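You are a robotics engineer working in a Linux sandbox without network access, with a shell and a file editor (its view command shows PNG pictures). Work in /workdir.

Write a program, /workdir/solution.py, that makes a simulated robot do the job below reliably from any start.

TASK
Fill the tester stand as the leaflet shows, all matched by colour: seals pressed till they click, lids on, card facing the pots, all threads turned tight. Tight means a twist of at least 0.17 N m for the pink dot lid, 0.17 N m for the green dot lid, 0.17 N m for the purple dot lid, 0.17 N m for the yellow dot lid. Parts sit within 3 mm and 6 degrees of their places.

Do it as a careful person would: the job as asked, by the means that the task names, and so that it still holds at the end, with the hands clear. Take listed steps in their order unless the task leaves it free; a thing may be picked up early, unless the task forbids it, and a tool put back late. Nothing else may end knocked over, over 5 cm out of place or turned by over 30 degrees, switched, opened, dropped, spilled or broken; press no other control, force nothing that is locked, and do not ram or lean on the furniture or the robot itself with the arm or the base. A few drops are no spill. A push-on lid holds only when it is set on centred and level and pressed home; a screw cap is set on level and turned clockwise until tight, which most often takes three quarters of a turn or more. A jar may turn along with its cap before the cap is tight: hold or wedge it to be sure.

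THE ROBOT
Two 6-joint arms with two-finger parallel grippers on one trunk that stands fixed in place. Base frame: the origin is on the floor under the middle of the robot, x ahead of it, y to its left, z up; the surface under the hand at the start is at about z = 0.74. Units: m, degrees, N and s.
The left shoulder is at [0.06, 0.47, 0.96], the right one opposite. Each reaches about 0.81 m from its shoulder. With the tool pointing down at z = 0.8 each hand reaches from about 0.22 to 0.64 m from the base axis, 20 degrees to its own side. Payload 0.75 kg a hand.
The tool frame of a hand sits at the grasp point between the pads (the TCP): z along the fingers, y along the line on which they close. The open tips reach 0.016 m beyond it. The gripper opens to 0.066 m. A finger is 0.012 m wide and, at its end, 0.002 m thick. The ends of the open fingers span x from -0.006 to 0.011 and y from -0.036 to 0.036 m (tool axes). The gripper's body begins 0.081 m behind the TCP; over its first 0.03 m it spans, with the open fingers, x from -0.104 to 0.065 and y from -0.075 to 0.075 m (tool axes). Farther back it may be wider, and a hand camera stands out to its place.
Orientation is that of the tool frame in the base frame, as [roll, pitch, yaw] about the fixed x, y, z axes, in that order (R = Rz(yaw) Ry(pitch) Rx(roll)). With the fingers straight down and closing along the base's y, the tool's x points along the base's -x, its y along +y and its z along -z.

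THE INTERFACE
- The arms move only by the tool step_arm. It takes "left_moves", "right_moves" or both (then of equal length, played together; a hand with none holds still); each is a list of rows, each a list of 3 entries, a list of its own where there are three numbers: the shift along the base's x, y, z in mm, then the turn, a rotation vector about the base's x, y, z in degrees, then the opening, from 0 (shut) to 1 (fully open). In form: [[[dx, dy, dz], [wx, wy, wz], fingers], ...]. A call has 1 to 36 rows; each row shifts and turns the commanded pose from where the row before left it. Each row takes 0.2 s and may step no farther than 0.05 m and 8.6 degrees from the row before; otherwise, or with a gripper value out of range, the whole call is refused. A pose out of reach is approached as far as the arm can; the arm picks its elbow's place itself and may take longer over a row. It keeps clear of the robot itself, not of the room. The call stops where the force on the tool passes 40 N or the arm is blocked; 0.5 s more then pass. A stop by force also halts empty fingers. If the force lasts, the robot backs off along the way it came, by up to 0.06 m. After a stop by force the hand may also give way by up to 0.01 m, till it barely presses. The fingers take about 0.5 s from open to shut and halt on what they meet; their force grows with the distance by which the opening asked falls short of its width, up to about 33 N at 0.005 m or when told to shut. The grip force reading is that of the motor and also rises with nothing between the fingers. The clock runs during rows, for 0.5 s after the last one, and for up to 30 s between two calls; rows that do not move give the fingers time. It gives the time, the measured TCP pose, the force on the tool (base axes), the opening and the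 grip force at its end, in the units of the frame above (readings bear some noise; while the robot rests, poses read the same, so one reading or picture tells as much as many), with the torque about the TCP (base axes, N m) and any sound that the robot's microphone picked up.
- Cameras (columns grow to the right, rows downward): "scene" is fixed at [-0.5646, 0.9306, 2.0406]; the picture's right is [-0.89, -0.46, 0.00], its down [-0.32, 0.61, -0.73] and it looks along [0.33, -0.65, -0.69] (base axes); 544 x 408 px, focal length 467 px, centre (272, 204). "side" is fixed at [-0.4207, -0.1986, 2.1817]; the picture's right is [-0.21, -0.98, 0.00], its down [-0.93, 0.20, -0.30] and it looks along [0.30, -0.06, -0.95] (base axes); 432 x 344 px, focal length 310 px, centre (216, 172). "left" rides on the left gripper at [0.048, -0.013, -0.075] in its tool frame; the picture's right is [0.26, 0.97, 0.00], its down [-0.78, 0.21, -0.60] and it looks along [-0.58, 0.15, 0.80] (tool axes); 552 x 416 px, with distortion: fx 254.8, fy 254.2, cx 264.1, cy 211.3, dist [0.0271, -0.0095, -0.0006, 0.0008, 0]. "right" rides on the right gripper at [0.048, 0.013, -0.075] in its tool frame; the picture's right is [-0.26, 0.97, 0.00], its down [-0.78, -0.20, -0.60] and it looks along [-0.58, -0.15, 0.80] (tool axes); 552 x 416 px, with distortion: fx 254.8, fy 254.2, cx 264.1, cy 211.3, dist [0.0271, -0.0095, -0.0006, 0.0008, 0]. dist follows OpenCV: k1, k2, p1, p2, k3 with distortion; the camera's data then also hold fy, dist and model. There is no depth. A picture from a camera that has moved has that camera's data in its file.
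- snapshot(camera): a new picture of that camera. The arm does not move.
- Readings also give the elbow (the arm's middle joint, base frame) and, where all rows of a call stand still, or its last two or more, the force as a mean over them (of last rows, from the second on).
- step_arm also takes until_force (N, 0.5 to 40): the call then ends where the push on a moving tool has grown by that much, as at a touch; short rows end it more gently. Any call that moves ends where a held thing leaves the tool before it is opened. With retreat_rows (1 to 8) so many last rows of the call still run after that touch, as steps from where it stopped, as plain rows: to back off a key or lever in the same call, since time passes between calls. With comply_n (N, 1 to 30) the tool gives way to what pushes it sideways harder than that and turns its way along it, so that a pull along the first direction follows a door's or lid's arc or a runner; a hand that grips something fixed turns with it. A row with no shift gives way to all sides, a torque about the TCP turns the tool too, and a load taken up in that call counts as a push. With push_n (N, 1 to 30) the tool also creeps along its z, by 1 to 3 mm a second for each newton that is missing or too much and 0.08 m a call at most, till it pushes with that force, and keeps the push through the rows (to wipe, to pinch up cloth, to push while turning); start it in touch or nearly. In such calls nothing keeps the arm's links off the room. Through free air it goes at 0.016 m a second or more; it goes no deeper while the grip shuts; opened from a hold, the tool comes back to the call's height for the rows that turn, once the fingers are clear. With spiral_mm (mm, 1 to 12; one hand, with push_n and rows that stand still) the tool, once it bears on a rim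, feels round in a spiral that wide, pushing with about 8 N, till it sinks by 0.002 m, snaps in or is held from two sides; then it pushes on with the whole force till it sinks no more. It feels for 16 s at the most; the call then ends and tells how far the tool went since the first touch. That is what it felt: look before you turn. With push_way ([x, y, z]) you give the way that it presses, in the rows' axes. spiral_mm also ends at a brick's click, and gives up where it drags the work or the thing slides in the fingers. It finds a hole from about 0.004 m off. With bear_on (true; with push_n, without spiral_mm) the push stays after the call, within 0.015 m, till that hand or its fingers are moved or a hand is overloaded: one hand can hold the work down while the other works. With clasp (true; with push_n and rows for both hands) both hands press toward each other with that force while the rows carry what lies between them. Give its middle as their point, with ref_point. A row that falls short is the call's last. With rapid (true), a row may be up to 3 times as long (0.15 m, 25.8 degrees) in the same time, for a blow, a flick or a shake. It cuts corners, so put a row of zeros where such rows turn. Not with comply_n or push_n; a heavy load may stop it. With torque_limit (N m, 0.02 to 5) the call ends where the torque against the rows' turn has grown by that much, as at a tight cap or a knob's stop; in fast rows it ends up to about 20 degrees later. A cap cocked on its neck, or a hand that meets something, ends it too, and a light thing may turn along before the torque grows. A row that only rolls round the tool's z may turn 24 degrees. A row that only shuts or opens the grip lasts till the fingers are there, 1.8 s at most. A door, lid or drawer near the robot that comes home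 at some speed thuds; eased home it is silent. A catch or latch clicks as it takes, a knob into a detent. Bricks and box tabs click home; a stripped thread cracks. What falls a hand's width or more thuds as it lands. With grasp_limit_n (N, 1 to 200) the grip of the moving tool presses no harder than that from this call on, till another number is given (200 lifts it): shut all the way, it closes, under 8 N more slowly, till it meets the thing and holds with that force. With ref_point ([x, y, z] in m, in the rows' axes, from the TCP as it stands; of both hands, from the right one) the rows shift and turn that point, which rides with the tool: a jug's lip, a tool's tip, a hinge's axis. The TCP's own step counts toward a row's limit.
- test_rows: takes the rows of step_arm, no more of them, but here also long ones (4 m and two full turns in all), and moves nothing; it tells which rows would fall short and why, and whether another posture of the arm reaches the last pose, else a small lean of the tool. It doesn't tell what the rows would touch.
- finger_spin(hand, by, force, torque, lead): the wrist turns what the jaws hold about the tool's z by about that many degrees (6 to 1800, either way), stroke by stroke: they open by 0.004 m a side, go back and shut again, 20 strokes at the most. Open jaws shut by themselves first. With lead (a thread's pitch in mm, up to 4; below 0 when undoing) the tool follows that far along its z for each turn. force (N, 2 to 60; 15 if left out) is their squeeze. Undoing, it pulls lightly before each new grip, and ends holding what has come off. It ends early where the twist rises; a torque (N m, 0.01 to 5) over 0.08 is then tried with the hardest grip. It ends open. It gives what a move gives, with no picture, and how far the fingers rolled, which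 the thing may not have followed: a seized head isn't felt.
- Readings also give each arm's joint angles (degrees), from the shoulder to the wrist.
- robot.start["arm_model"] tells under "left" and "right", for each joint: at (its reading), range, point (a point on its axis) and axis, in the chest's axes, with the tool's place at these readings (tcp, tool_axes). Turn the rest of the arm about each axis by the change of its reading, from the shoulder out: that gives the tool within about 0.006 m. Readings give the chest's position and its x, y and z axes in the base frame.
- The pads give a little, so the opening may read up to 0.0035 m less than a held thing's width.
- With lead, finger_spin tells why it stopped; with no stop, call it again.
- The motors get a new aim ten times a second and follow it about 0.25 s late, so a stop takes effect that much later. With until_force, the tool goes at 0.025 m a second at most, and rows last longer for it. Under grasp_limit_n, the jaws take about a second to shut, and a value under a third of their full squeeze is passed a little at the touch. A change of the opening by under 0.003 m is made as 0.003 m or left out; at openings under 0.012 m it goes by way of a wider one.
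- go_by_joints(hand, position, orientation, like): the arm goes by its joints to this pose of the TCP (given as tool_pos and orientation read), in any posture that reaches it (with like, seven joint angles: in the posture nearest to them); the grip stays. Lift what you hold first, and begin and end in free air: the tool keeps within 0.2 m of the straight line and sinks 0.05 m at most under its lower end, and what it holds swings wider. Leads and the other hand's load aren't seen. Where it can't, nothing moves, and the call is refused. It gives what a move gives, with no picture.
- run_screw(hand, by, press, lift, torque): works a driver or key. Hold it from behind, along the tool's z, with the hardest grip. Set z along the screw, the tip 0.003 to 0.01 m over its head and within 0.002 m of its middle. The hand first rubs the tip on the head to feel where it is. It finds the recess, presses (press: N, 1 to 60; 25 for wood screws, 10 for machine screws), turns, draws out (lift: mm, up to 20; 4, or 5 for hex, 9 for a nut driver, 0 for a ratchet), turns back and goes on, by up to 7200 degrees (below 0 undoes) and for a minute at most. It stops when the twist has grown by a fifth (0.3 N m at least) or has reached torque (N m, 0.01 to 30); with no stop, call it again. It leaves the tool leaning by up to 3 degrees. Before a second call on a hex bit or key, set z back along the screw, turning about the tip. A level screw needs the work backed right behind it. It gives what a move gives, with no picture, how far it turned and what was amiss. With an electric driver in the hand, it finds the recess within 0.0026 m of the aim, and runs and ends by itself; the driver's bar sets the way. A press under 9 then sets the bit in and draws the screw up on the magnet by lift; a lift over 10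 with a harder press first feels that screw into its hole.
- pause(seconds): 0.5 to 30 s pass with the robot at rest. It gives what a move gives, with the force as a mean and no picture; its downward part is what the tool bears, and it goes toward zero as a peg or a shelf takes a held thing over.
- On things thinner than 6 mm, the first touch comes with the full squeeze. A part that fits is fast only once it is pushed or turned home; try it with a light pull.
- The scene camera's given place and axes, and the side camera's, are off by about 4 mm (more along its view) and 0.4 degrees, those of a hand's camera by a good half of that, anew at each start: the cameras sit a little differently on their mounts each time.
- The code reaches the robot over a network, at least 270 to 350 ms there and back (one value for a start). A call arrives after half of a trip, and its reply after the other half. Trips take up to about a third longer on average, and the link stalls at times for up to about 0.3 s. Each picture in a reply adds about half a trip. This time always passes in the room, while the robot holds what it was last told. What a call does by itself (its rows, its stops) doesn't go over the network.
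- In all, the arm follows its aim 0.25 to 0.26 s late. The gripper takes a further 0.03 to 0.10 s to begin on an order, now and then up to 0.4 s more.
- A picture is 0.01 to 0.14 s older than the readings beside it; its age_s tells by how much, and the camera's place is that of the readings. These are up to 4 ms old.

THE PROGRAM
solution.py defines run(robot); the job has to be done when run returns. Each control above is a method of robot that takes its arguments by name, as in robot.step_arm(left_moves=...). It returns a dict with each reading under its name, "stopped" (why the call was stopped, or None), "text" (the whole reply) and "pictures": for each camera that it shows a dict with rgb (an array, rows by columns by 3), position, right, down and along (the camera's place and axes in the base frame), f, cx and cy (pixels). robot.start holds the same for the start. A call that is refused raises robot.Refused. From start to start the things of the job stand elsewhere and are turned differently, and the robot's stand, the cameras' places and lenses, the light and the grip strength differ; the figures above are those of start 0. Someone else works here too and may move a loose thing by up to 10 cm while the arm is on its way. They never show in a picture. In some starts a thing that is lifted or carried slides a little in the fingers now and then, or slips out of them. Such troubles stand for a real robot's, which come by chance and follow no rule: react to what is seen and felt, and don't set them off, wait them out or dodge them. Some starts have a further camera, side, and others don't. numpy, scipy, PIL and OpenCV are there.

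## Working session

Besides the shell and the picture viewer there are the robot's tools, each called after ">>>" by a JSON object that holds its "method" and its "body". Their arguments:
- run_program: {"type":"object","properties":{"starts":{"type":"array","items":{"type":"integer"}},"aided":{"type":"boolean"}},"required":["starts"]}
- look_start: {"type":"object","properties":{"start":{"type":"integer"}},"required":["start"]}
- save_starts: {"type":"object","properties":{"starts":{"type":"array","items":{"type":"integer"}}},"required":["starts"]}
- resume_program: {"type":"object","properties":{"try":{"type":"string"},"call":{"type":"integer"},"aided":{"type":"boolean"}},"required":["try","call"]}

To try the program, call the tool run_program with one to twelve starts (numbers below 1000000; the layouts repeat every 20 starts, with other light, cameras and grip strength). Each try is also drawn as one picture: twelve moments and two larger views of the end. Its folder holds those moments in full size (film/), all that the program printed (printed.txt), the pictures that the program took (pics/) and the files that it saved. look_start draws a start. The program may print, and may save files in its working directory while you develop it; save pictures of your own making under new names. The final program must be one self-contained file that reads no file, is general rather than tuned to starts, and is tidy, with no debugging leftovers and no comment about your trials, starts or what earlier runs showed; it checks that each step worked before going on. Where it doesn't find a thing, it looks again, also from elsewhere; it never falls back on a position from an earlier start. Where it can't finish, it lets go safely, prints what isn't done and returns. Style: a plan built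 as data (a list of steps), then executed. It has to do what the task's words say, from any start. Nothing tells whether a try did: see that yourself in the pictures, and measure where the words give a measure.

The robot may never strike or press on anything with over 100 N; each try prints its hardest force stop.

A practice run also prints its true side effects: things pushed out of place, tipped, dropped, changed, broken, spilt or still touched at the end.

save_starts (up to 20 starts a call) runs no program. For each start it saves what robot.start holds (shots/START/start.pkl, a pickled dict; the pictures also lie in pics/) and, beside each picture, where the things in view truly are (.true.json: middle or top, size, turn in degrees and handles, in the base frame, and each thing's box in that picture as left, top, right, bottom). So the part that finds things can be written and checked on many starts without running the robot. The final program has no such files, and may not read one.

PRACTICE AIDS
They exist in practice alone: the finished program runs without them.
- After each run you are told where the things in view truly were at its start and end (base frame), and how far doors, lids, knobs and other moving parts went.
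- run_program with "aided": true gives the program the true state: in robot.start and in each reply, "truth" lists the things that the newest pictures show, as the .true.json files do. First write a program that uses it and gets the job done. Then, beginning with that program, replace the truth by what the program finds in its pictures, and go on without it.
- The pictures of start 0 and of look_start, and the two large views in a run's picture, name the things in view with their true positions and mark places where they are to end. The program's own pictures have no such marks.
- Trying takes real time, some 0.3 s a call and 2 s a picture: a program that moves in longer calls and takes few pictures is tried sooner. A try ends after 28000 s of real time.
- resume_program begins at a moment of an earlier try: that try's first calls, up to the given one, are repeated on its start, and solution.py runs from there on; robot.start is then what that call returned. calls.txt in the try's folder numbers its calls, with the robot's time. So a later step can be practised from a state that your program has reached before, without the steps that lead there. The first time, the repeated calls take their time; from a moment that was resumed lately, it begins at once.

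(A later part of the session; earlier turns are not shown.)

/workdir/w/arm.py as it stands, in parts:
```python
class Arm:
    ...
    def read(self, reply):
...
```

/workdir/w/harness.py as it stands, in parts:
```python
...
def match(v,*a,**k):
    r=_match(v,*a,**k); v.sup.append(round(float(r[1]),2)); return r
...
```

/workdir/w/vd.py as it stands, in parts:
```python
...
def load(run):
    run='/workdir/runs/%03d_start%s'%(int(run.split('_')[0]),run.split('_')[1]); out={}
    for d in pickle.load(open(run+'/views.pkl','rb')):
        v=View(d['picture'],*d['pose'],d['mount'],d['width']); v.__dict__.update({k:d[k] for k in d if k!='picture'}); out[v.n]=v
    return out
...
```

```bash
cd /workdir/w; cat vis.py; cat harness.py; cat e12.py; cat cfg.py; cat mk.sh
```

```text
# ---------------------------------------------------------------- the things

TABLE, TRAY_FLOOR = 0.74, 0.744
COLOURS = ('pink', 'green', 'purple', 'yellow')
MATERIALS = COLOURS + ('wood', 'grey', 'dark', 'black', 'ground', 'vague')
WOOD, GREY, DARK, _, GROUND, VAGUE = range(len(COLOURS), len(MATERIALS))
CHROMA = np.array([[1, -1, 0], [1, 1, -2]]) / np.sqrt([[2], [6]])
HUES = np.array([[0.45, 0.17], [-0.42, 0.03], [0.18, -0.33], [0.2, 0.9],
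                 [0.16, 0.4], [0.02, 0.05], [0.2, 0.35], [0.1, 0.2], [0.06, 0.17], [0, 0]])
BRIGHTNESS = np.array([0, 0, 0, 0, 0, 0, -0.45, -1.0, 0, 0])

DECK, WELL_FLOOR, RAIL_TOP, FILM = 0.0198, 0.0123, 0.0283, 1e-5
WELLS = {colour: np.array([(k - 1.5) * 0.074, -0.0074, WELL_FLOOR]) for k, colour in enumerate(COLOURS)}
SLOT, TAG_Y = np.array([0.0, 0.047, WELL_FLOOR]), -0.0445


class Solid:
    """An upright cylinder (a radius) or box (two half sizes). A hollow one is cut out of those listed before it."""

    def __init__(self, material, size, low, high, at=(0, 0), hollow=False):
        self.material, self.hollow = MATERIALS.index(material), hollow
        self.radius = size if np.isscalar(size) else None
        self.centre = np.array([at[0], at[1], (low + high) / 2])
        self.half = np.r_[np.broadcast_to(size, 2), (high - low) / 2]

    def span(self, eye, rays):
        """How far along each ray it enters and leaves."""
        eye = eye - self.centre
        with np.errstate(all='ignore'):
            a, b = (-self.half - eye) / rays, (self.half - eye) / rays
            near, far = np.minimum(a, b).max(1), np.maximum(a, b).min(1)
            if self.radius:
                square, linear = (rays[:, :2] ** 2).sum(1), rays[:, :2] @ eye[:2]
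                root = np.sqrt(linear ** 2 - square * (eye[:2] @ eye[:2] - self.radius ** 2))
                near, far = np.maximum(near, (-linear - root) / square), np.minimum(far, (-linear + root) / square)
        return near, far

    def outline(self, eye):
        """Pairs of neighbouring points along its edges, as seen from the eye."""
        if self.radius:
            def rim(degrees, z):
                return np.c_[self.radius * np.cos(np.radians(degrees)), self.radius * np.sin(np.radians(degrees)), z + 0 * degrees]
            towards = eye - self.centre
            side = np.degrees(np.arccos(min(self.radius / (norm(towards[:2]) + 1e-9), 1)))
            ring = np.arange(0, 360, 6.0)
            pairs = [np.stack([rim(ring, z), rim(ring + 0.1, z)], 1) for z in (-self.half[2], self.half[2])]
            lines = [(rim(np.array([bearing(towards) + s]), 0)[0], 2) for s in (-side, side)]
        else:
            pairs = []
            lines = [(np.roll([0, a, b], axis) * self.half, axis) for axis in range(3) for a in (-1, 1) for b in (-1, 1)]
        for middle, axis in lines:
            count = int(min(self.half[axis] / 0.001, 20 + self.half[axis] / 0.006))
            steps = (2 * np.arange(count) + 1.0 - count) / max(count, 1) * self.half[axis]
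            pairs.append(middle + (steps[:, None] + [0, 1e-4])[..., None] * np.eye(3)[axis])
        return np.concatenate(pairs) + self.centre

    def distance(self, points):
        d = np.abs(points - self.centre)
        d = np.c_[norm(d[:, :2], axis=1) - self.radius, d[:, 2] - self.half[2]] if self.radius else d - self.half
        return norm(np.maximum(d, 0), axis=1) + np.minimum(d.max(1), 0)


def solids_of(kind, colour):
    """The shape of a thing, above the middle of its underside."""
    if kind == 'pot':
        return [Solid(colour, 0.0241, 0.013, 0.03), Solid(colour, 0.0212, 0.03, 0.042), Solid('vague', 0.0241, 0, 0.013),
                Solid(colour, 0.0188, 0.03, 0.042 + FILM, hollow=True), Solid('grey', 0.0188, 0.03, 0.0328)]
    if kind == 'seal':
        return [Solid(colour, 0.0209, 0.0047, 0.0063), Solid(colour, 0.0065, 0.0063, 0.016)]
    if kind == 'lid':
        return [Solid('grey', 0.0247, 0, 0.024), Solid(colour, 0.0168, 0.024, 0.024 + FILM)]
    if kind == 'card':
        return [Solid('dark', (0.075, 0.001), 0.012, 0.1), Solid('vague', (0.075, 0.001), 0, 0.012),
                Solid('black', (0.075, FILM), 0.08, 0.1, (0, -0.001)), Solid('wood', (0.075, 0.001), 0.1, 0.1 + FILM)]
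    solids = [Solid('wood', (0.15, 0.055), 0, DECK), Solid('dark', (0.15, 0.008), DECK, RAIL_TOP, SLOT)]
    for tag, well in WELLS.items():
        solids += [Solid(tag, (0.018, 0.006), DECK, DECK + FILM, (well[0], TAG_Y)),
                   Solid('dark', 0.025, WELL_FLOOR - FILM, DECK + FILM, well, hollow=True),
                   Solid('wood', 0.0251, WELL_FLOOR - 0.001, WELL_FLOOR, well)]
    return solids


class Thing:
    def __init__(self, kind, colour=None):
        self.kind, self.colour, self.solids = kind, colour, solids_of(kind, colour)
        self.name = f'{colour} {kind}' if colour else kind
        self.p, self.R = None, np.eye(3)
        self.foot = np.array([-0.075 * (kind == 'card'), 0, 0])

    def local(self, points):
        return (points - self.p) @ self.R

    def world(self, points):
        return np.asarray(points) @ self.R.T + self.p

    @property
    def yaw(self):
        return bearing(self.R[:, 0])


def displace(things, shift, spin, pivot):
    for thing in things:
        thing.p, thing.R = spin @ (thing.p - pivot) + pivot + shift, spin @ thing.R


def materials_seen(things, eye, rays):
    """The material that each ray meets first; table or tray where it meets nothing."""
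    nearest, seen = np.full(len(rays), np.inf), np.full(len(rays), GROUND)
    for thing in things:
        origin, ways = thing.local(eye), rays @ thing.R
        depth, material = np.full(len(rays), np.inf), seen.copy()
        for solid in thing.solids:
            near, far = solid.span(origin, ways)
            hit = (near <= depth) & (depth < far) if solid.hollow else (0 < near) & (near < far) & (near < depth)
            depth[hit], material[hit] = (far if solid.hollow else near)[hit], solid.material
        seen, nearest = np.where(depth < nearest, material, seen), np.minimum(depth, nearest)
    return seen


def contrast(a, b):
    """The step in log colour from material a to b: in hue beside a colour, in brightness beside a dark part."""
    coloured = np.minimum(a, b) < WOOD
    steps = np.where(coloured[:, None], (HUES[b] - HUES[a]) @ CHROMA, (BRIGHTNESS[b] - BRIGHTNESS[a])[:, None])
    return steps * (np.maximum(a, b) < VAGUE)[:, None]


# ---------------------------------------------------------------- the hand cameras

def nominal_mount(hand):
    side = -1 if hand == 'left' else 1
    right, along = np.array([-side * 0.2561, 0.9666, 0]), np.array([-0.5769, -side * 0.1528, 0.8024])
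    return np.array([0.048, side * 0.013, -0.075]), Rotation.from_matrix(np.c_[right, np.cross(along, right), along]).as_matrix()


def finger_edges(width):
    """Pairs of points on the fingers' outlines (tool axes), so ordered that the finger lies to their right in a picture."""
    pairs = []
    for s in (-1, 1):
        for a, b, count in (([0.01295, 0.01241, -0.00613], [0.00842, 0.00329, 0.01587], 14), ([0.0069, 0, 0.01587], [0.0004, 0, 0.01587], 8),
                            ([-0.00106, 0, 0.01587], [-0.01547, 0.00397, -0.02413], 16)):
            t = (np.arange(count)[:, None] + 0.5) / count + [0, -s * 1e-3]
            pairs.append((a + t[..., None] * np.subtract(b, a) + [0, width / 2, 0]) * [1, s, 1])
    return np.concatenate(pairs)


class View:
    """A hand camera's picture, with the place of the camera and the part that the fingers hide."""

    def __init__(self, picture, p, R, mount, width):
        self.picture = picture
        self.rgb = cv2.GaussianBlur(picture['rgb'].astype(np.float32), (0, 0), 0.8) + 12
        self.log = np.log(cv2.GaussianBlur(self.rgb, (0, 0), 1.0))
        self.K = np.array([[picture['f'], 0, picture['cx']], [0, picture['fy'], picture['cy']], [0, 0, 1]])
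        self.eye, self.axes = p + R @ mount[0], R @ mount[1]
        self.clear = np.ones(self.rgb.shape[:2], np.float32)
        finger = np.array([[0.0088, -0.0002, 0.0162], [-0.0013, -0.0002, 0.0162], [0.0088, 0.0036, 0.0162],
                           [0.025, 0.038, -0.046], [-0.034, 0.002, -0.075], [-0.02, 0.07, -0.075]])
        for s in (-1, 1) if width is not None else ():
            corners = self.pixels((finger + [0, width / 2, 0]) * [1, s, 1] @ R.T + p)
            cv2.fillConvexPoly(self.clear, cv2.convexHull(corners.astype(np.int32)), 0)
        self.clear = cv2.erode(self.clear, np.ones((5, 5)), borderValue=0)

    def pixels(self, points):
        c = (points - self.eye) @ self.axes
        x, y = (c[..., k] / np.maximum(c[..., 2], 0.002) for k in (0, 1))
        k1, k2, p1, p2, k3 = self.picture['dist']
        r2 = np.minimum(x * x + y * y, 3)
        scale = 1 + r2 * (k1 + r2 * (k2 + r2 * k3))
        bent = np.stack([x * scale + 2 * p1 * x * y + p2 * (r2 + 2 * x * x), y * scale + p1 * (r2 + 2 * y * y) + 2 * p2 * x * y], -1)
        return np.clip(bent * self.K.diagonal()[:2] + self.K[:2, 2], -2e4, 2e4)

    def on_plane(self, pixel, z):
        ray = self.axes @ np.r_[cv2.undistortPoints(np.float64([[pixel]]), self.K, np.float64(self.picture['dist']))[0, 0], 1]
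        return self.eye + ray * (z - self.eye[2]) / min(ray[2], -0.05)

    @staticmethod
    def sample(image, pixels):
        return cv2.remap(image, pixels.astype(np.float32), None, cv2.INTER_LINEAR)

    def normals(self, pairs):
        tangent = np.diff(self.pixels(pairs), axis=1)[:, 0]
        return tangent[:, ::-1] * [-1, 1] / (norm(tangent, axis=1, keepdims=True) + 1e-12)

    def edges(self, body, others):
        """Points on the body's edges that should show in the picture, their normals there and the colour step across them."""
        pairs = np.concatenate([thing.world(solid.outline(thing.local(self.eye))) for thing in body for solid in thing.solids])
        pairs = pairs[self.sample(self.clear, self.pixels(pairs[:, :1]))[:, 0] > 0.99] if len(pairs) else pairs
        rays = pairs[:, 0] - self.eye
        across = np.cross(rays, pairs[:, 1] - pairs[:, 0])
        across *= (norm(rays, axis=1) / (norm(across, axis=1) + 1e-15) / self.K[0, 0])[:, None]
        seen = materials_seen(body + others, self.eye, np.concatenate([rays + across * k for k in (-1.5, -0.1, 0.1, 1.5)])).reshape(4, -1)
        steps = contrast(seen[1], seen[2])
        keep = (seen[0] == seen[1]) & (seen[2] == seen[3]) & steps.any(1)
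        return pairs[keep, 0], self.normals(pairs[keep]), steps[keep]

    def search(self, points, normals, steps, reach):
        """Where each edge is met along its normal, and how strongly: 1 is the expected step."""
        along = np.arange(-reach - 2, reach + 2.1, 0.5)
        pixels = self.pixels(points)
        lines = pixels[:, None] + along[:, None] * normals[:, None]
        profile = self.sample(self.rgb, lines)
        profile = (profile / (profile.mean(1, keepdims=True) + 1e-6) * (steps / (steps ** 2).sum(1, keepdims=True))[:, None]).sum(2)
        clear = self.sample(self.clear, lines) > 0.99
        slope = 1.6 * (profile[:, 4:] - profile[:, :-4]) * (clear[:, 4:] & clear[:, :-4])
        before, peak, after, along = slope[:, :-2], slope[:, 1:-1], slope[:, 2:], along[3:-3]
        peaks = np.maximum(peak, 0) * (peak >= before) * (peak > after)
        best = np.arange(len(points)), (np.sqrt(peaks) * np.exp(-0.5 * (along / reach) ** 2)).argmax(1)
        offset = along[best[1]] + np.clip(0.25 * (before - after)[best] / np.minimum((before - 2 * peak + after)[best], -1e-9), -0.5, 0.5)
        return pixels + offset[:, None] * normals, peaks[best]

    def slide(self, points, normals, steps, shifts):
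        """The one of the shifts at which the edges fit the picture best."""
        some = slice(None, None, len(points) // 160 + 1)
        pixels, score = self.pixels(points[some] + shifts[:, None]), 0
        sides = [pixels + k * normals[some] for k in (-3, 3)]
        score = ((self.sample(self.log, sides[1]) - self.sample(self.log, sides[0])) * steps[some]).sum(2) / (steps[some] ** 2).sum(1)
        score = np.clip(score, -0.3, 0.6) * (self.sample(self.clear, sides[0]) * self.sample(self.clear, sides[1]) > 0.99)
        return shifts[score.sum(1).argmax()]

    def fit(self, model, pivot, freedom, reaches=(7, 4, 3, 3)):
        """Fits a rigid motion about the pivot to the edges that model(shift, spin) gives.

        The columns of freedom are the likely motions (m, degrees). Returns the motion and the share of edges found.
        """
        x, support = np.zeros(freedom.shape[1]), 0.0
        for reach in reaches:
            motion = freedom @ x
            points, normals, steps = model(motion[:3], turn(motion[3:]))
            if len(points) < 12:
                return motion, 0.0
            found, strength = self.search(points, normals, steps, reach)
            pixels = self.pixels(points)
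            miss = ((found - pixels) * normals).sum(1)
            slopes = np.array([((self.pixels(points + 1e-3 * (f[:3] + np.cross(np.radians(f[3:]), points - pivot))) - pixels) * normals).sum(1)
                               for f in freedom.T]).T / 1e-3
            change, tolerance = np.zeros_like(x), np.clip(0.001 * self.K[0, 0] / norm(points - self.eye, axis=1), 1.3, 2.2)
            for k in range(8):
                weight = np.clip(2.5 * strength - 0.25, 0, 1) / (1 + ((miss - slopes @ change) / np.maximum(reach * 0.8 ** k, tolerance)) ** 2) ** 2 / 4
                change = np.linalg.solve(slopes.T @ (slopes * weight[:, None]) + np.eye(len(x)), slopes.T @ (weight * miss) - x)
            x += change
            met = (strength > 0.2) & (np.abs(miss - slopes @ change) < tolerance)
            by_hue = steps.sum(1) ** 2 < 1e-6
            support = min(met[group].sum() / max(group.sum(), 45) for group in (by_hue, ~by_hue) if group.mean() > 0.25)
        return freedom @ x, support

    def match(self, body, others, pivot, freedom, within=0.0):
        """Moves the body to where the picture shows it, searching so far over the table first. Returns as fit does."""
        if within:
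            edges = self.edges(body, others)
            if len(edges[0]) < 12:
                return np.zeros(6), 0.0
            step = max(0.009 * norm(edges[0].mean(0) - self.eye), within / 20)
            grid = np.arange(-(within // step), within // step + 1) * step
            displace(body, self.slide(*edges, np.array([[x, y, 0] for x in grid for y in grid])), np.eye(3), pivot)
        start = [(thing.p, thing.R) for thing in body]

        def model(shift, spin):
            for thing, pose in zip(body, start):
                thing.p, thing.R = pose
            displace(body, shift, spin, pivot)
            return self.edges(body, others)

        motion, support = self.fit(model, pivot, freedom)
        model(motion[:3], turn(motion[3:]))
        return motion, support

    def rings(self, centre, *radii):
        """The log colours along level circles, as far as all of them are in sight."""
        circle = np.array([rz(angle)[0] for angle in range(0, 360, 15)])
        pixels = self.pixels(centre + np.multiply.outer(radii, circle))
        return self.sample(self.log, pixels)[:, (self.sample(self.clear, pixels) > 0.99).all(0)]

    def shows_lid(self, lid):
        """Whether the coloured dot has a bright ring round it."""
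        ring, dot = self.rings(lid.world(UP * 0.024), 0.0205, 0.012).mean(2)
        return (ring - dot > -0.08).sum() > len(ring) / 2

    def shows_seal(self, seal):
        """Whether the seal's colour covers the soap in the pot."""
        hue = HUES[MATERIALS.index(seal.colour)] - HUES[GREY]
        strength = (self.rings(seal.world(UP * 0.005), 0.008, 0.012, 0.016) @ CHROMA.T - HUES[GREY]) @ hue / (hue @ hue)
        return (strength > 0.45).sum() > 0.85 * max(strength.size, 36)

    def labels(self):
        """The nearest material by hue for each pixel, or -1 where it is hidden or too dark to tell."""
        label = norm((self.log @ CHROMA.T)[:, :, None] - HUES[:DARK], axis=3).argmin(2)
        return np.where((self.clear > 0) & (self.rgb.max(2) > 45), label, -1)

    def blobs(self, colour, z, least, most):
        """The middles of the patches of that colour whose size on the plane at z lies between the given widths."""
        _, _, boxes, _ = cv2.connectedComponentsWithStats(np.uint8(self.labels() == MATERIALS.index(colour)))
        middles = []
        for left, top, wide, high, area in boxes[1:]:
            middle = self.on_plane((left + wide / 2 - 0.5, top + high / 2 - 0.5), z)
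            if area > 15 and least < max(wide, high) * ((middle - self.eye) @ self.axes[:, 2]) / self.K[0, 0] < most:
                middles.append(middle)
        return middles


# ======== dev harness
import pickle, time, traceback, os
np.set_printoptions(precision=4, suppress=True, linewidth=200)
class Spy:
    def __init__(s,r): s.r=r; s.start=r.start; s.tr={}; s.n=0; s.t=0; s.Refused=r.Refused; s.log=[]; s.note('start',{},r.start)
    def note(s,n,k,rep):
        s.t=rep.get('time_s',s.t); s.log.append((n,{a:b for a,b in k.items() if not a.endswith('moves')},{a:b for a,b in rep.items() if a not in('pictures','text')}))
        for t in rep.get('truth',[]): s.tr[t['name']]=t
        if n not in('snapshot','start'):
            for l in rep['text'].split('\n'):
                if l and not l.startswith(('left','right','time_s','chest','stops so far')): say('  >>',l[:200])
    def __getattr__(s,n):
        def f(**k):
            rep=getattr(s.r,n)(**k); s.n+=1; s.note(n,k,rep); return rep
        return f
LOG=[]; SPY=None
def say(*a):
    l='[%d %.0fs] '%(SPY.n,SPY.t)+' '.join(str(x) for x in a); open('trace.txt','a').write(l+'\n')
def tname(t): return {'stand':'tester stand','card':'header card'}.get(t.kind) or t.name.replace(' lid',' dot lid')
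HT={'pot':.042,'seal':.016,'lid':.024,'card':.1,'stand':.028}
def tpos(t):
    r=SPY.tr.get(tname(t)); return r and (np.array(r['centre'])-[0,0,HT[t.kind]/2],r['yaw'],r['tilt'])
def mm(v): return str(np.round(np.asarray(v)*1e3,1).tolist()).replace(' ','')
VIEWS=[]
_look=Hand.look
def look(h):
    v=_look(h); v.n=SPY.n; v.hand=h.hand; v.fits=[]; v.pose=h.pose(); v.width=h.width; v.mount=h.mount; v.truth=dict(SPY.tr); VIEWS.append({k:getattr(v,k) for k in('picture','n','hand','fits','pose','width','mount','truth')}); return v
Hand.look=look
_match=View.match
def match(v,*a,**k):
    r=_match(v,*a,**k); v.sup.append(round(float(r[1]),2)); return r
View.match=match
_locate=Job.locate
def locate(j,v,t,*a,**k):
    v.sup=[]; before=t.p; st={o.name:(o.p,o.R) for o in j.others()}; eye=(v.eye,v.axes); r=_locate(j,v,t,*a,**k); T=tpos(t)
    v.fits.append((t.name,st,{o.name:(o.p,o.R) for o in j.others()},[o.name for o in j.body(t)],eye))
    say(' ',v.hand[0],'see',t.name,v.sup[:8],'NO' if r is None else 'd%s tilt%.1f'%(mm(t.p-before) if before is not None else '',np.degrees(np.arccos(min(1,t.R[2,2]))))+(' err%s'%mm(t.p-T[0]) if T else '')+(' yaw%.1f'%wrap(t.yaw-T[1]) if T and t.kind in('stand','card') else ''))
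    return r
Job.locate=locate
def traced(cls,name,after=None):
    f=getattr(cls,name)
    def g(s,*a,**k):
        if name in('find','approach','drag_stand'): say(name,*[getattr(x,'name',None) or getattr(x,'hand',None) or x for x in a if isinstance(x,(str,Thing,Hand))])
        r=f(s,*a,**k)
        if after: after(s,r,*a)
        return r
    setattr(cls,name,g)
def errs(h): return '%s lean%s roll%.1f rise%.1f'%(h.hand,h.lean.round(1),h.roll,h.rise*1e3)
traced(Job,'find'); traced(Job,'find_roll',lambda s,r,h:say(errs(h),mm(h.mount_shifts))); traced(Job,'drag_stand',lambda s,r:say('stand',s.stand.p,round(s.stand.yaw),'true',tpos(s.stand)))
traced(Job,'approach',lambda s,r,h,*a:say('  q',h.q.round(0),errs(h)))
traced(Hand,'settle',lambda h,r,p,R,w:say('  settled off',mm(h.pose()[0]-p)))
traced(Job,'bear_on',lambda s,r,h,t,height,o:say('  contact %.1f'%(1e3*(h.pose()[0]+h.pose()[1]@TIP-t.p)[2]-1e3*height)))
traced(Job,'sits',lambda s,r,h,v,t:say('  sits',r))
traced(Job,'see_held',lambda s,r,h,v:say('  held',mm(h.hold[0]),'w',h.width))
traced(Job,'let_go',lambda s,r,h,o:say('  z %.4f'%h.pose()[0][2]))
traced(Job,'twist',lambda j,r,h,l,st:say('  twists',st,r[:60]))
traced(Hand,'feel_in',lambda h,r,p,R:say('  feel_in %.1f'%(r*1e3)))
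traced(Job,'snaps',lambda j,r,h,l:say('  snaps',r))
traced(Job,'card_lean',lambda s,r:say('  card',mm(s.twists[0]),s.twists[1].round(1),'lean %.1f'%r,'true',report(s).split('cac')[1]))
PLAYS=[]; _play=Arm.play
def play(a,path,*x,**k):
    q0,b0,w0=a.q,a.bias,a.way; r=_play(a,path,*x,**k); PLAYS.append(dict(n=SPY.n,hand=a.hand,q0=q0,want=path[-1],last=path[-2] if len(path)>1 else q0,rows=len(path),q=a.q,bias=b0,way0=w0,way=a.way,push=a.push,ok=r)); return r
Arm.play=play

_ft=Job.free_table
def ft(j,g):
    r=_ft(j,g); j.free=r; return r
Job.free_table=ft
def cb(j,r):
    im=cv2.resize(np.uint8(j.free)*200,None,fx=2,fy=2,interpolation=cv2.INTER_NEAREST); u=lambda x,y:(int((y+.36)/.002),int((x-.16)/.002))
    cv2.rectangle(im,u(r[0]-.055,r[1]-.15),u(r[0]+.055,r[1]+.15),100); cv2.imwrite('free.png',im[::-1,::-1]); say('berth',r)
traced(Job,'choose_berth',cb)
def dump():
    pickle.dump(PLAYS,open('plays.pkl','wb'))
    pickle.dump(VIEWS,open('views.pkl','wb')); pickle.dump(SPY.log,open('log.pkl','wb'))

def state(job):
    T={t.name:(t.p,t.R) for t in job.others()}
    H=[{k:(v.name if isinstance(v,Thing) else v) for k,v in h.__dict__.items() if k!='robot'} for h in job.hands]
    return dict(T=T,H=H,seen=job.stand_seen_by and job.stand_seen_by.hand,seated=[t.name for t in job.seated],berth=job.berth)
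def restore(job,st):
    A={t.name:t for t in (job.stand,job.card,*job.parts.values())}
    for n,p in st['T'].items(): A[n].p,A[n].R=p
    for h,d in zip(job.hands,st['H']): h.__dict__.update(d); h.held=A.get(h.held)
    job.seated=[A[n] for n in st['seated']]; job.berth=st['berth']; job.stand_seen_by={h.hand:h for h in job.hands}.get(st.get('seen'))
def report(job):
    s=SPY.tr.get('tester stand'); o=[]
    for t in (*job.parts.values(),job.card):
        T=tpos(t)
        if T and t in job.seated or t is job.card:
            d=(T[0]-[*s['centre'][:2],.74])@rz(s['yaw'])-(SLOT if t is job.card else WELLS[t.colour]); o.append('%s%s t%d'%(t.name[:2]+t.kind[0],str(np.round(d*1e3).astype(int).tolist()).replace(' ',''),T[2]))
    return ' '.join(o)
def mkplan(colours=COLOURS):
    return ([('survey',),('bring_stand',)]+[('set_on','pot',c) for c in colours]+[s for c in colours for s in (('set_on','seal',c),('press_seal',c))]
      +[s for c in colours for s in (('set_on','lid',c),('screw_on',c))]+[('insert_card',),('straighten_card',)])
def run(robot):
    global SPY
    SPY=Spy(robot); job=Job(SPY); cfg={}; exec(open('/workdir/w/cfg.py').read(),cfg); k=0
    if cfg.get('resume') and robot.start['time_s']>1:
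        run_,call=cfg['resume']; k,st=pickle.load(open(f'/workdir/runs/{run_}/states.pkl','rb'))[call]; restore(job,st); k=cfg.get('first',k); SPY.n=call; SPY.log=SPY.log*(call+1)
    states={}; plan=mkplan(cfg.get('colours',COLOURS))[:cfg.get('stop')]; failures=Counter()
    if 'hook' in cfg: cfg['hook'](globals(),job)
    try:
        while k<len(plan) and max(failures.values(),default=0)<6:
            step=plan[k]; states[SPY.n]=(k,state(job)); say('=====',k,*step)
            try: getattr(job,step[0])(*step[1:]); k+=1
            except Trouble as t:
                say('TROUBLE',t); print(k,t); failures[k]+=1
                job.recover(); k-=isinstance(t,Misplaced)
        job.withdraw()
        if k<len(plan): print('NOT DONE',plan[k])
    except Exception: say(traceback.format_exc()); print(traceback.format_exc()[-200:])
    pickle.dump(states,open('states.pkl','wb')); dump(); say(report(job)) if SPY.tr else 0; print(SPY.n,report(job) if SPY.tr else '')

cd /workdir/w; cat core.py arm.py vis.py job.py harness.py e12.py > ../solution.py; python -c "import sys; sys.path.insert(0,\"/workdir\"); import solution"; date
```

```bash
cd /workdir/w; sh mk.sh
```

```text
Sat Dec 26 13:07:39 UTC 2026
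```

>>> {"method": "run_program", "body": {"starts": [18,19,16], "aided": true}}

```text
start 18: the program ran to its end; ended at 1104 s after 679 calls; force stops 0; side effects: none; picture: runs/028_start18/film.png
truly, at the start (base frame, m): tester stand middle [0.453, -0.071, 0.754], turned 176.0 degrees; pink pot middle [0.439, 0.256, 0.765], turned -94.0 degrees; green pot middle [0.356, 0.262, 0.765], turned -94.0 degrees; purple pot middle [0.433, 0.172, 0.765], turned -94.0 degrees; yellow pot middle [0.35, 0.178, 0.765], turned -94.0 degrees; header card middle [0.509, 0.209, 0.794], turned -94.0 degrees; pink seal middle [0.535, -0.288, 0.752], turned 90.0 degrees; pink dot lid middle [0.397, -0.372, 0.756], turned 90.0 degrees; green seal middle [0.328, -0.288, 0.752], turned 90.0 degrees; green dot lid middle [0.535, -0.372, 0.756], turned 90.0 degrees; purple seal middle [0.466, -0.288, 0.752], turned 90.0 degrees; purple dot lid middle [0.328, -0.372, 0.756], turned 90.0 degrees; yellow seal middle [0.397, -0.288, 0.752], turned 90.0 degrees; yellow dot lid middle [0.466, -0.372, 0.756], turned 90.0 degrees; lid tray middle [0.432, -0.33, 0.745], turned -90.0 degrees; pot tray middle [0.42, 0.215, 0.75], turned -94.0 degrees
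truly, at the end (base frame, m): tester stand middle [0.291, -0.034, 0.754], turned -91.0 degrees; pink pot middle [0.285, 0.077, 0.773], turned 97.0 degrees; green pot middle [0.284, 0.003, 0.773], turned 105.0 degrees; purple pot middle [0.283, -0.072, 0.773], turned -4.0 degrees; yellow pot middle [0.281, -0.146, 0.773], turned 64.0 degrees; header card middle [0.338, -0.034, 0.802], turned -91.0 degrees; pink seal middle [0.285, 0.077, 0.796], turned -103.0 degrees; pink dot lid middle [0.285, 0.077, 0.796], turned 58.0 degrees; green seal middle [0.284, 0.003, 0.796], turned -130.0 degrees; green dot lid middle [0.284, 0.003, 0.796], turned 62.0 degrees; purple seal middle [0.283, -0.072, 0.796], turned 144.0 degrees; purple dot lid middle [0.283, -0.072, 0.796], turned -31.0 degrees; yellow seal middle [0.281, -0.146, 0.796], turned -151.0 degrees; yellow dot lid middle [0.281, -0.146, 0.796], turned 43.0 degrees; lid tray middle [0.432, -0.33, 0.745], turned -90.0 degrees; pot tray middle [0.419, 0.217, 0.75], turned -94.0 degrees
679 pip[0,-1,0] t0 grp[0,0,0] t0 pup[1,0,0] t0 yep[1,-1,0] t0 pis[0,-1,36] t0 grs[0,0,36] t0 pus[1,0,36] t0 yes[1,-1,36] t0 pil[0,-1,32] t0 grl[0,0,32] t0 pul[1,0,32] t0 yel[1,-1,32] t0 cac[-1,0,0] t0

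start 19: the program ran to its end; ended at 1142 s after 695 calls; force stops 0; side effects: none; picture: runs/028_start19/film.png
truly, at the start (base frame, m): tester stand middle [0.515, 0.033, 0.754], turned -83.0 degrees; pink pot middle [0.437, 0.353, 0.765], turned -89.0 degrees; green pot middle [0.353, 0.352, 0.765], turned -89.0 degrees; purple pot middle [0.439, 0.269, 0.765], turned -89.0 degrees; yellow pot middle [0.355, 0.268, 0.765], turned -89.0 degrees; header card middle [0.511, 0.313, 0.794], turned -89.0 degrees; pink seal middle [0.536, -0.188, 0.752], turned 90.0 degrees; pink dot lid middle [0.398, -0.272, 0.756], turned 90.0 degrees; green seal middle [0.329, -0.188, 0.752], turned 90.0 degrees; green dot lid middle [0.536, -0.272, 0.756], turned 90.0 degrees; purple seal middle [0.472, -0.21, 0.752], turned -175.0 degrees; purple dot lid middle [0.329, -0.272, 0.756], turned 90.0 degrees; yellow seal middle [0.398, -0.188, 0.752], turned 90.0 degrees; yellow dot lid middle [0.467, -0.272, 0.756], turned 90.0 degrees; pot tray middle [0.422, 0.311, 0.75], turned -89.0 degrees; lid tray middle [0.432, -0.23, 0.745], turned -90.0 degrees
truly, at the end (base frame, m): tester stand middle [0.294, 0.034, 0.754], turned -88.0 degrees; pink pot middle [0.281, 0.145, 0.773], turned 98.0 degrees; green pot middle [0.283, 0.071, 0.773], turned 100.0 degrees; purple pot middle [0.287, -0.004, 0.773], turned 38.0 degrees; yellow pot middle [0.29, -0.078, 0.773], turned 82.0 degrees; header card middle [0.34, 0.037, 0.802], turned -88.0 degrees; pink dot lid middle [0.281, 0.145, 0.796], turned 149.0 degrees; green seal middle [0.283, 0.071, 0.796], turned -112.0 degrees; green dot lid middle [0.283, 0.071, 0.796], turned 63.0 degrees; purple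 seal middle [0.287, -0.004, 0.796], turned -110.0 degrees; purple dot lid middle [0.287, -0.004, 0.796], turned -23.0 degrees; yellow seal middle [0.29, -0.078, 0.796], turned -157.0 degrees; yellow dot lid middle [0.29, -0.078, 0.796], turned 37.0 degrees; pot tray middle [0.42, 0.311, 0.75], turned -88.0 degrees; lid tray middle [0.432, -0.23, 0.745], turned -90.0 degrees; microwave door middle [0.006, -0.686, 1.04], turned to 0.0 degrees (shut 0.0, open 100.0)
truly, parts that move: microwave door turns from 0 (shut) to 100 (open) degrees: 0 at the start, 0 to 0 on the way, 0 at the end
1 the stand is not where it was
695 pip[0,-2,0] t0 grp[0,-2,0] t0 pup[1,-1,0] t0 yep[1,-1,0] t0 pis[0,-2,36] t0 grs[0,-2,36] t0 pus[1,-1,36] t0 yes[1,-1,36] t0 pil[0,-2,32] t0 grl[0,-2,32] t0 pul[1,-1,32] t0 yel[1,-1,32] t0 cac[-1,-1,0] t0

start 16: the program ran to its end; ended at 1117 s after 703 calls; force stops 4, the hardest at 47 N; side effects: none; picture: runs/028_start16/film.png
truly, at the start (base frame, m): tester stand middle [0.47, 0.044, 0.754], turned -93.0 degrees; pink pot middle [0.46, 0.365, 0.765], turned 166.0 degrees; green pot middle [0.354, 0.367, 0.765], turned -90.0 degrees; purple pot middle [0.438, 0.283, 0.765], turned -90.0 degrees; yellow pot middle [0.354, 0.283, 0.765], turned -90.0 degrees; header card middle [0.511, 0.325, 0.794], turned -90.0 degrees; pink seal middle [0.535, -0.188, 0.752], turned 90.0 degrees; pink dot lid middle [0.398, -0.272, 0.756], turned 90.0 degrees; green seal middle [0.328, -0.188, 0.752], turned 90.0 degrees; green dot lid middle [0.535, -0.272, 0.756], turned 90.0 degrees; purple seal middle [0.473, -0.182, 0.752], turned 99.0 degrees; purple dot lid middle [0.329, -0.272, 0.756], turned 90.0 degrees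; yellow seal middle [0.397, -0.188, 0.752], turned 90.0 degrees; yellow dot lid middle [0.467, -0.272, 0.756], turned 90.0 degrees; lid tray middle [0.432, -0.23, 0.745], turned -90.0 degrees; pot tray middle [0.422, 0.325, 0.75], turned -90.0 degrees
truly, at the end (base frame, m): tester stand middle [0.294, 0.037, 0.754], turned -85.0 degrees; pink pot middle [0.276, 0.147, 0.773], turned 66.0 degrees; green pot middle [0.282, 0.074, 0.773], turned 177.0 degrees; purple pot middle [0.29, -0.002, 0.773], turned -172.0 degrees; yellow pot middle [0.296, -0.076, 0.773], turned 176.0 degrees; header card middle [0.341, 0.042, 0.802], turned -85.0 degrees; pink dot lid middle [0.276, 0.147, 0.796], turned 136.0 degrees; green seal middle [0.282, 0.074, 0.796], turned 3.0 degrees; green dot lid middle [0.282, 0.074, 0.796], turned 156.0 degrees; purple seal middle [0.29, -0.002, 0.796], turned -46.0 degrees; purple dot lid middle [0.29, -0.002, 0.796], turned 129.0 degrees; yellow seal middle [0.296, -0.076, 0.796], turned -57.0 degrees; yellow dot lid middle [0.296, -0.076, 0.796], turned 129.0 degrees; pot tray middle [0.413, 0.325, 0.75], turned -90.0 degrees; lid tray middle [0.432, -0.23, 0.745], turned -90.0 degrees; microwave door middle [0.006, -0.686, 1.04], turned to 0.0 degrees (shut 0.0, open 100.0)
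truly, parts that move: microwave door turns from 0 (shut) to 100 (open) degrees: 0 at the start, 0 to 0 on the way, 0 at the end
703 pip[0,-1,0] t0 grp[-1,-1,0] t0 pup[2,0,0] t0 yep[2,0,0] t0 pis[0,-1,36] t0 grs[-1,-1,36] t0 pus[2,0,36] t0 yes[2,0,36] t0 pil[0,-1,32] t0 grl[-1,-1,32] t0 pul[2,0,32] t0 yel[2,0,32] t0 cac[-1,0,0] t0
```

```bash
cd /workdir/w; cat tw.py; for s in 18 19 16; do echo == $s; grep -E "twists|contact|snaps|TROUBLE|card \[|stopped|Stopped|feel_in" ../runs/028_start$s/trace.txt | cut -c1-170 | head -70; done
```

```text
import pickle,sys,numpy as np,re
# per lid: relative yaw history during screw_on
for run in sys.argv[1:]:
    d='/workdir/runs/%03d_start%s'%(int(run.split('_')[0]),run.split('_')[1]); L=pickle.load(open(d+'/log.pkl','rb')); T=open(d+'/trace.txt').read().split('\n')
    col=None; last=0
    for l in T:
        m=re.match(r'\[(\d+) ',l); n=int(m.group(1)) if m else 0
        if '=====' in l: col=l.split()[-1]; first=n
        if 'contact' in l: c=n; con=l.split()[-1]
        if 'twists' in l:
            def rel(i):
                for j in range(i,0,-1):
                    t={t['name']:t for t in L[j][2].get('truth',[])}
                    if col+' dot lid' in t and col+' pot' in t: return t[col+' pot']['yaw']-t[col+' dot lid']['yaw'],t[col+' pot']['yaw'],t[col+' dot lid']['yaw']
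            w=lambda a:int((a+180)%360-180)
            h='left' if 'left_moves' in str(L[c]) else None
            r0=rel(first)[0]; rc=rel(c)
            hand=max(('left','right'),key=lambda h:np.linalg.norm(L[c+1][2][h+'_wrist_force']))
            print(run,col[:3],hand[0],'con',con,'rundown',w(rc[0]-r0-513),'| rel',[w(rel(i)[0]-r0-513) for i in range(c+1,n+1)],'pot',[w(rc[1]-rel(i)[1]) for i in range(c+1,n-1)],'F',[int(np.linalg.norm(L[i][2][hand+'_wrist_force'])) for i in range(c+1,n-1)],l.split('twists')[1].split('idle')[0].replace('0.','.'))
== 18
[14 20s]   l see card [0.98] d tilt0.8 err[-2.4,4.7,-0.2] yaw1.3
[62 104s]   feel_in -0.8
[87 140s]   feel_in 0.8
[112 175s]   feel_in 0.4
[141 215s]   feel_in 0.3
[169 259s]   feel_in -0.7
[184 284s]   contact -0.5
[187 289s]   snaps True
[211 325s]   feel_in -0.8
[221 339s]   contact -0.6
[224 344s]   snaps True
[243 371s]   feel_in -0.5
[253 384s]   contact -0.8
[256 389s]   snaps True
[275 415s]   feel_in -1.5
[285 429s]   contact 0.8
[288 433s]   snaps True
[311 469s]   feel_in 0.3
[353 546s]   contact 0.6
[361 559s]   twists 5 
[367 569s]   contact 0.3
[369 573s]   >> stopped in row 6 (left hand): the torque grew by the amount asked; the commanded pose is now the measured one
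[372 577s]   twists 1 stopped in row 6 (left hand): the torque grew by the amount 
[398 618s]   feel_in 1.2
[435 684s]   contact 0.9
[443 698s]   twists 5 
[449 708s]   contact 0.4
[451 711s]   >> stopped in row 3 (right hand): the torque grew by the amount asked; the commanded pose is now the measured one
[454 715s]   twists 1 stopped in row 3 (right hand): the torque grew by the amount
[473 743s]   feel_in -0.1
[510 808s]   contact 0.3
[518 822s]   twists 5 
[524 833s]   contact -0.5
[528 846s]   twists 1 
[534 856s]   contact -1.1
[536 860s]   >> stopped in row 5 (right hand): the torque grew by the amount asked; the commanded pose is now the measured one
[539 864s]   twists 1 stopped in row 5 (right hand): the torque grew by the amount
[560 897s]   feel_in 4.5
[568 909s]   feel_in 2.2
[605 973s]   contact 2.0
[613 986s]   twists 5 
[619 996s]   contact 1.2
[621 1006s]   >> stopped in row 18 (right hand): the torque grew by the amount asked; the commanded pose is now the measured one
[624 1010s]   twists 1 stopped in row 18 (right hand): the torque grew by the amoun
[631 1022s]   l see card [0.98] d[4.5,-0.3,1.5] tilt2.8 err[2.2,3.4,1.3] yaw-0.3
[644 1041s]   r see card [0.91] d[0.1,2.1,0.8] tilt10.6 err[2.7,-1.8,0.1] yaw0.7
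[657 1057s]   r see card [0.9] d[-0.1,-2.6,1.1] tilt9.2 err[2.0,-2.5,0.4] yaw-0.3
[663 1067s]   r see card [0.97] d[2.4,-1.2,-16.8] tilt1.6 err[3.9,3.6,-0.5] yaw-0.3
[663 1067s]   r see card [0.96] d[-0.0,-0.5,0.8] tilt2.0 err[3.9,3.1,0.3] yaw-0.3
[663 1067s]   card [-1.9,0.0,-0.8] [ 1.5 -0.5 -0. ] lean -2.0 true [-1,-2,0] t2
[677 1096s]   r see card [0.99] d[0.1,1.1,0.2] tilt0.7 err[2.0,4.2,0.6] yaw-0.0
[677 1096s]   r see card [0.96] d[0.0,0.3,-0.2] tilt0.4 err[2.0,4.4,0.4] yaw0.0
[677 1096s]   card [-1.0,0.0,0.3] [-0.4 -0.5 -0. ] lean 0.4 true [-1,0,0] t0
== 19
[14 20s]   l see card [0.97] d tilt0.8 err[2.2,-0.7,-0.4] yaw-0.0
[35 53s] TROUBLE the stand is not where it was
[86 140s]   feel_in -0.7
[113 177s]   feel_in -0.1
[138 214s]   feel_in -0.3
[168 258s]   feel_in 1.3
[196 303s]   feel_in 0.1
[211 329s]   contact -0.1
[214 333s]   snaps True
[238 369s]   feel_in 0.4
[253 395s]   contact -0.4
[256 399s]   snaps True
[280 437s]   feel_in -1.2
[290 451s]   contact -1.0
[293 456s]   snaps True
[314 486s]   feel_in -0.5
[324 500s]   contact -0.3
[327 504s]   snaps True
[349 537s]   feel_in 1.0
[391 614s]   contact 0.0
[399 628s]   twists 5 
[405 638s]   contact 0.5
[407 642s]   >> stopped in row 4 (left hand): the torque grew by the amount asked; the commanded pose is now the measured one
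[410 645s]   twists 1 stopped in row 4 (left hand): the torque grew by the amount 
[434 684s]   feel_in -0.8
[476 762s]   contact -0.3
[484 776s]   twists 5 
[490 786s]   contact 0.4
[492 790s]   >> stopped in row 3 (left hand): the torque grew by the amount asked; the commanded pose is now the measured one
[495 793s]   twists 1 stopped in row 3 (left hand): the torque grew by the amount 
[517 828s]   feel_in 0.1
[554 896s]   contact 0.4
[562 910s]   twists 5 
[568 920s]   contact -1.3
[572 934s]   twists 1 
[578 944s]   contact -1.8
[580 947s]   >> stopped in row 3 (right hand): the torque grew by the amount asked; the commanded pose is now the measured one
[583 951s]   twists 1 stopped in row 3 (right hand): the torque grew by the amount
[602 979s]   feel_in 2.2
[639 1045s]   contact 1.0
[647 1059s]   twists 5 
[653 1069s]   contact 0.3
[655 1076s]   >> stopped in row 16 (right hand): the torque grew by the amount asked; the commanded pose is now the measured one
[658 1080s]   twists 1 stopped in row 16 (right hand): the torque grew by the amoun
[665 1092s]   l see card [0.97] d[-1.4,-1.4,0.1] tilt2.2 err[0.8,-2.0,-0.3] yaw-0.5
[678 1112s]   r see card [0.95] d[-0.0,4.0,-1.5] tilt10.4 err[-1.2,-8.2,-1.5] yaw-0.0
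[687 1124s]   r see card [0.9] d[0.0,-0.5,-0.5] tilt8.0 err[-1.8,-5.7,-3.3] yaw-0.6
[693 1134s]   r see card [1.0] d[0.0,-0.8,-15.9] tilt0.8 err[-3.9,-0.3,-1.3] yaw-0.3
[693 1134s]   r see card [1.0] d[0.0,-1.4,1.6] tilt0.1 err[-3.9,-1.7,0.3] yaw-0.3
[693 1134s]   card [-2.4,0.0,-1.6] [-0.8  0.1 -0.1] lean 0.1 true [-1,-1,0] t0
== 16
[22 30s]   l see card [0.98] d tilt0.2 err[7.1,-14.1,0.1] yaw-3.1
[90 137s]   feel_in -0.9
[119 176s]   feel_in -0.5
[142 210s]   feel_in -0.8
[167 246s]   feel_in -0.2
[193 288s]   feel_in 0.4
[208 313s]   contact 0.4
[211 317s]   snaps True
[237 355s]   feel_in 0.3
[252 380s]   contact -0.7
[255 384s]   snaps True
[277 420s]   feel_in -1.6
[287 433s]   contact -1.6
[290 437s]   snaps True
[309 464s]   feel_in -1.3
[319 478s]   contact 0.6
[322 482s]   snaps True
[342 513s]   feel_in 2.9
[384 589s]   contact 1.4
[388 595s]   >> stopped in row 2 (left hand): the force on the tool passed its limit at 45 N (the readings are from after the stop); the commanded pose is now the measure
[391 599s]   twists 5 stopped in row 2 (left hand): the force on the tool passed i
[397 608s]   contact 0.2
[399 611s]   >> stopped in row 3 (left hand): the torque grew by the amount asked; the commanded pose is now the measured one
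[402 614s]   twists 1 stopped in row 3 (left hand): the torque grew by the amount 
[428 658s]   feel_in 0.6
[470 734s]   contact -0.2
[474 741s]   >> stopped in row 2 (left hand): the force on the tool passed its limit at 44 N (the readings are from after the stop); the commanded pose is now the measure
[477 745s]   twists 5 stopped in row 2 (left hand): the force on the tool passed i
[483 754s]   contact -0.9
[485 758s]   >> stopped in row 6 (left hand): the torque grew by the amount asked; the commanded pose is now the measured one
[488 762s]   twists 1 stopped in row 6 (left hand): the torque grew by the amount 
[518 810s]   feel_in -1.2
[555 874s]   contact -1.2
[559 881s]   >> stopped in row 3 (right hand): the force on the tool passed its limit at 41 N (the readings are from after the stop); the commanded pose is now the measur
[562 885s]   twists 5 stopped in row 3 (right hand): the force on the tool passed 
[568 894s]   contact -1.1
[570 898s]   >> stopped in row 6 (right hand): the torque grew by the amount asked; the commanded pose is now the measured one
[573 902s]   twists 1 stopped in row 6 (right hand): the torque grew by the amount
[592 930s]   feel_in 2.3
[629 994s]   contact 1.2
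[634 1002s]   >> stopped in row 2 (right hand): the force on the tool passed its limit at 47 N (the readings are from after the stop); the commanded pose is now the measu
[637 1006s]   twists 5 stopped in row 2 (right hand): the force on the tool passed 
[643 1015s]   contact 0.5
[645 1019s]   >> stopped in row 4 (right hand): the torque grew by the amount asked; the commanded pose is now the measured one
[648 1022s]   twists 1 stopped in row 4 (right hand): the torque grew by the amount
[655 1035s]   l see card [0.83] d[-11.8,5.4,2.2] tilt2.7 err[-4.7,-8.7,2.3] yaw-5.0
[657 1036s]   l see card [0.78] d[-2.6,3.0,0.4] tilt2.6 err[-7.3,-5.7,2.7] yaw-4.3
[670 1056s]   r see card [0.95] d[-0.2,4.4,-0.2] tilt10.9 err[-5.0,-15.8,0.1] yaw-2.7
[679 1068s]   r see card [0.91] d[0.1,-2.8,0.5] tilt9.0 err[-5.5,-16.1,-0.6] yaw-3.1
[685 1078s]   r see card [1.0] d[0.6,-0.2,-17.5] tilt1.3 err[-5.0,-8.7,-0.5] yaw-3.0
[685 1078s]   r see card [0.98] d[-0.0,0.1,0.9] tilt1.4 err[-5.1,-8.6,0.3] yaw-2.9
[685 1078s]   card [-1.0,0.0,-0.8] [ 1.  -0.8 -0. ] lean -1.4 true [-1,-2,0] t1
[701 1109s]   r see card [0.99] d[0.8,-0.6,-1.0] tilt1.2 err[-6.2,-9.2,-0.7] yaw-3.0
[701 1109s]   r see card [1.0] d[-0.0,-0.1,1.0] tilt0.5 err[-6.2,-9.3,0.3] yaw-2.9
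[701 1109s]   card [-1.1,0.0,-1.0] [-1.  -0.6 -0. ] lean 0.5 true [-1,0,0] t0
```

```bash
cd /workdir/w; cat > tw2.py <<'E'
import pickle,sys,numpy as np,re,glob
# per lid: relative turn (vs snug 513) after run-down and each twist pass
w=lambda a:int((a+180)%360-180)
for run in sys.argv[1:]:
  for d in sorted(glob.glob('/workdir/runs/%03d_start%s'%(int(run.split('_')[0]),(run.split('_')+['*'])[1]))):
    L=pickle.load(open(d+'/log.pkl','rb')); T=open(d+'/trace.txt').read().split('\n'); out=[]; r0={}
    def rel(i,col):
        for j in range(min(i,len(L)-1),0,-1):
            t={t['name']:t for t in L[j][2].get('truth',[])}
            if col+' dot lid' in t and col+' pot' in t: return t[col+' pot']['yaw']-t[col+' dot lid']['yaw']
    col=None
    for l in T:
        m=re.match(r'\[(\d+) ',l); n=int(m.group(1)) if m else 0
        if '=====' in l:
            col=l.split()[-1] if 'screw_on' in l else None
            if col and col not in r0: r0[col]=rel(n,col); out.append(' |'+col[:2]); fresh=True
        if col and 'contact' in l and fresh: out.append('%d'%w(rel(n,col)-r0[col]-513)); fresh=False
        if col and 'twists' in l: out.append('%d%s'%(w(rel(n,col)-r0[col]-513),'T' if 'torque' in l else 'F' if 'force' in l else ''))
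    print(d.split('/')[-1],*out)
E
python tw2.py 28
```

```text
028_start16  |pi 6 21F 20T  |gr 9 19F 19T  |pu 7 23F 23T  |ye 8 25F 25T
028_start18  |pi 5 27 27T  |gr 10 26 27T  |pu 6 28 27 27T  |ye 3 27 27T
028_start19  |pi 7 22 22T  |gr 4 27 27T  |pu 7 21 21 21T  |ye 7 26 27T
```

```bash
cd /workdir/runs; grep -l "slipped out" */trace.txt; grep -h TROUBLE 02[3-8]*/trace.txt | sed 's/\[[^]]*\]//' | sed -E 's/(pink|green|purple|yellow)/C/' | sort | uniq -c; grep -l "leaves\|left the\|slid" 02*/trace.txt | head; ls | wc -l; du -sh .
```

```text
018_start1/trace.txt
      2  TROUBLE the C lid does not go down
      1  TROUBLE the C lid is not tight
      2  TROUBLE the C lid is not where it was
      2  TROUBLE the C pot does not go down
      2  TROUBLE the C pot is not where it was
      2  TROUBLE the C seal is not where it was
      3  TROUBLE the card still leans
      1  TROUBLE the left hand was stopped in row 3 (left hand): the held thing left the tool; the commanded pose is now the measured one
     12  TROUBLE the stand is not where it was
025_start11/trace.txt
027_start3/trace.txt
53
3.3G	.
```

```bash
cd /workdir/runs; grep -n -B6 -A12 "left the" 025_start11/trace.txt | cut -c1-190 | head -40; echo; grep -n -B8 -A8 "slipped out" 018_start1/trace.txt | cut -c1-170 | head -24; df -h /workdir | tail -1
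```

```text
61-[77 123s] approach left pink pot
62-[80 128s]   l see pink pot [0.88] d[-1.7,-1.5,0.6] tilt0.0 err[-0.5,-0.9,-1.1]
63-[80 128s]   q [-34.  30.  93.  -5.  57. -23.] left lean[ 4.5  0.3 -0. ] roll-2.0 rise-2.5
64-[83 132s]   settled off [-0.6,0.1,-1.3]
65-[86 136s]   l see pink pot [0.91] d[1.6,0.0,-1.1] tilt1.8 err[0.0,-1.2,-2.5]
66-[86 136s]   held [2.3,0.2,34.0] w 0.0477
67:[87 138s]   >> stopped in row 3 (left hand): the held thing left the tool; the commanded pose is now the measured one
68:[87 138s] TROUBLE the left hand was stopped in row 3 (left hand): the held thing left the tool; the commanded pose is now the measured one
69-[89 141s]   z 0.8608
70-[90 142s] ===== 2 set_on pot pink
71-[90 142s] approach left pink pot
72-[92 145s]   l see pink pot [0.89] d[-1.2,-3.3,-1.3] tilt0.0 err[0.1,-0.6,-1.3]
73-[92 145s]   q [-35.  29.  96.  -4.  53. -25.] left lean[ 4.5  0.3 -0. ] roll-2.0 rise-2.5
74-[95 149s]   settled off [0.1,-0.2,0.7]
75-[98 153s]   l see pink pot [0.87] d[-0.8,0.3,-1.4] tilt1.4 err[-0.9,-0.4,-3.0]
76-[98 153s]   held [4.0,0.2,36.2] w 0.0474
77-[102 158s]   l see stand [0.88] d[1.4,-2.0,-0.2] tilt0.9 err[0.9,-3.2,-0.2] yaw1.6
78-[102 158s]   l see pink pot [0.89] d[-0.5,0.1,0.2] tilt1.4 err[-3.9,-3.4,-0.3]
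79-[102 158s]   held [4.5,0.3,36.0] w 0.0474
80-[105 162s]   l see stand [0.9] d[1.1,0.6,-0.5] tilt0.4 err[0.6,-2.9,-0.5] yaw2.0

271-[309 515s]   twists [0.28 0.34 0.31]
272-[309 515s] ===== 14 insert_card
273-[313 524s] approach left card
274-[316 526s]   l see card [0.74, 0.42, 0.46, 0.5, 0.03, 0.26, 0.06, 0.48] d[2.6,-2.5,-0.4] tilt2.2 err[-1.8,-6.6,-1.9] yaw-3.1
275-[316 526s]   q [-11.  27.  86.  -3.  67.  86.] left lean[-3.4  0.4  0. ] roll-3.7 rise3.4
276-[316 526s] settle
277-[319 532s]   settled off [-1.2,1.1,-0.3]
278-[322 536s] see_held left
279:[322 536s] TROUBLE the card slipped out
280-[322 536s] let_go left
281-[324 540s]   z 0.8681
282-[328 545s] approach left card
283-[331 548s]   l see card [0.42, 0.3, 0.48, 0.3, 0.07, 0.11, 0.06, 0.45] NO
284-[331 548s] find card
285-[333 554s]   l see card [0.73, 0.76] d[-6.6,2.4,-25.7] tilt0.6 err[-5.2,-0.9,0.2] yaw-2.5
286-[333 554s] TROUBLE the card is not where it was
287-[333 554s] let_go left
/dev/vda        252G  4.8G   77G   6% /
```

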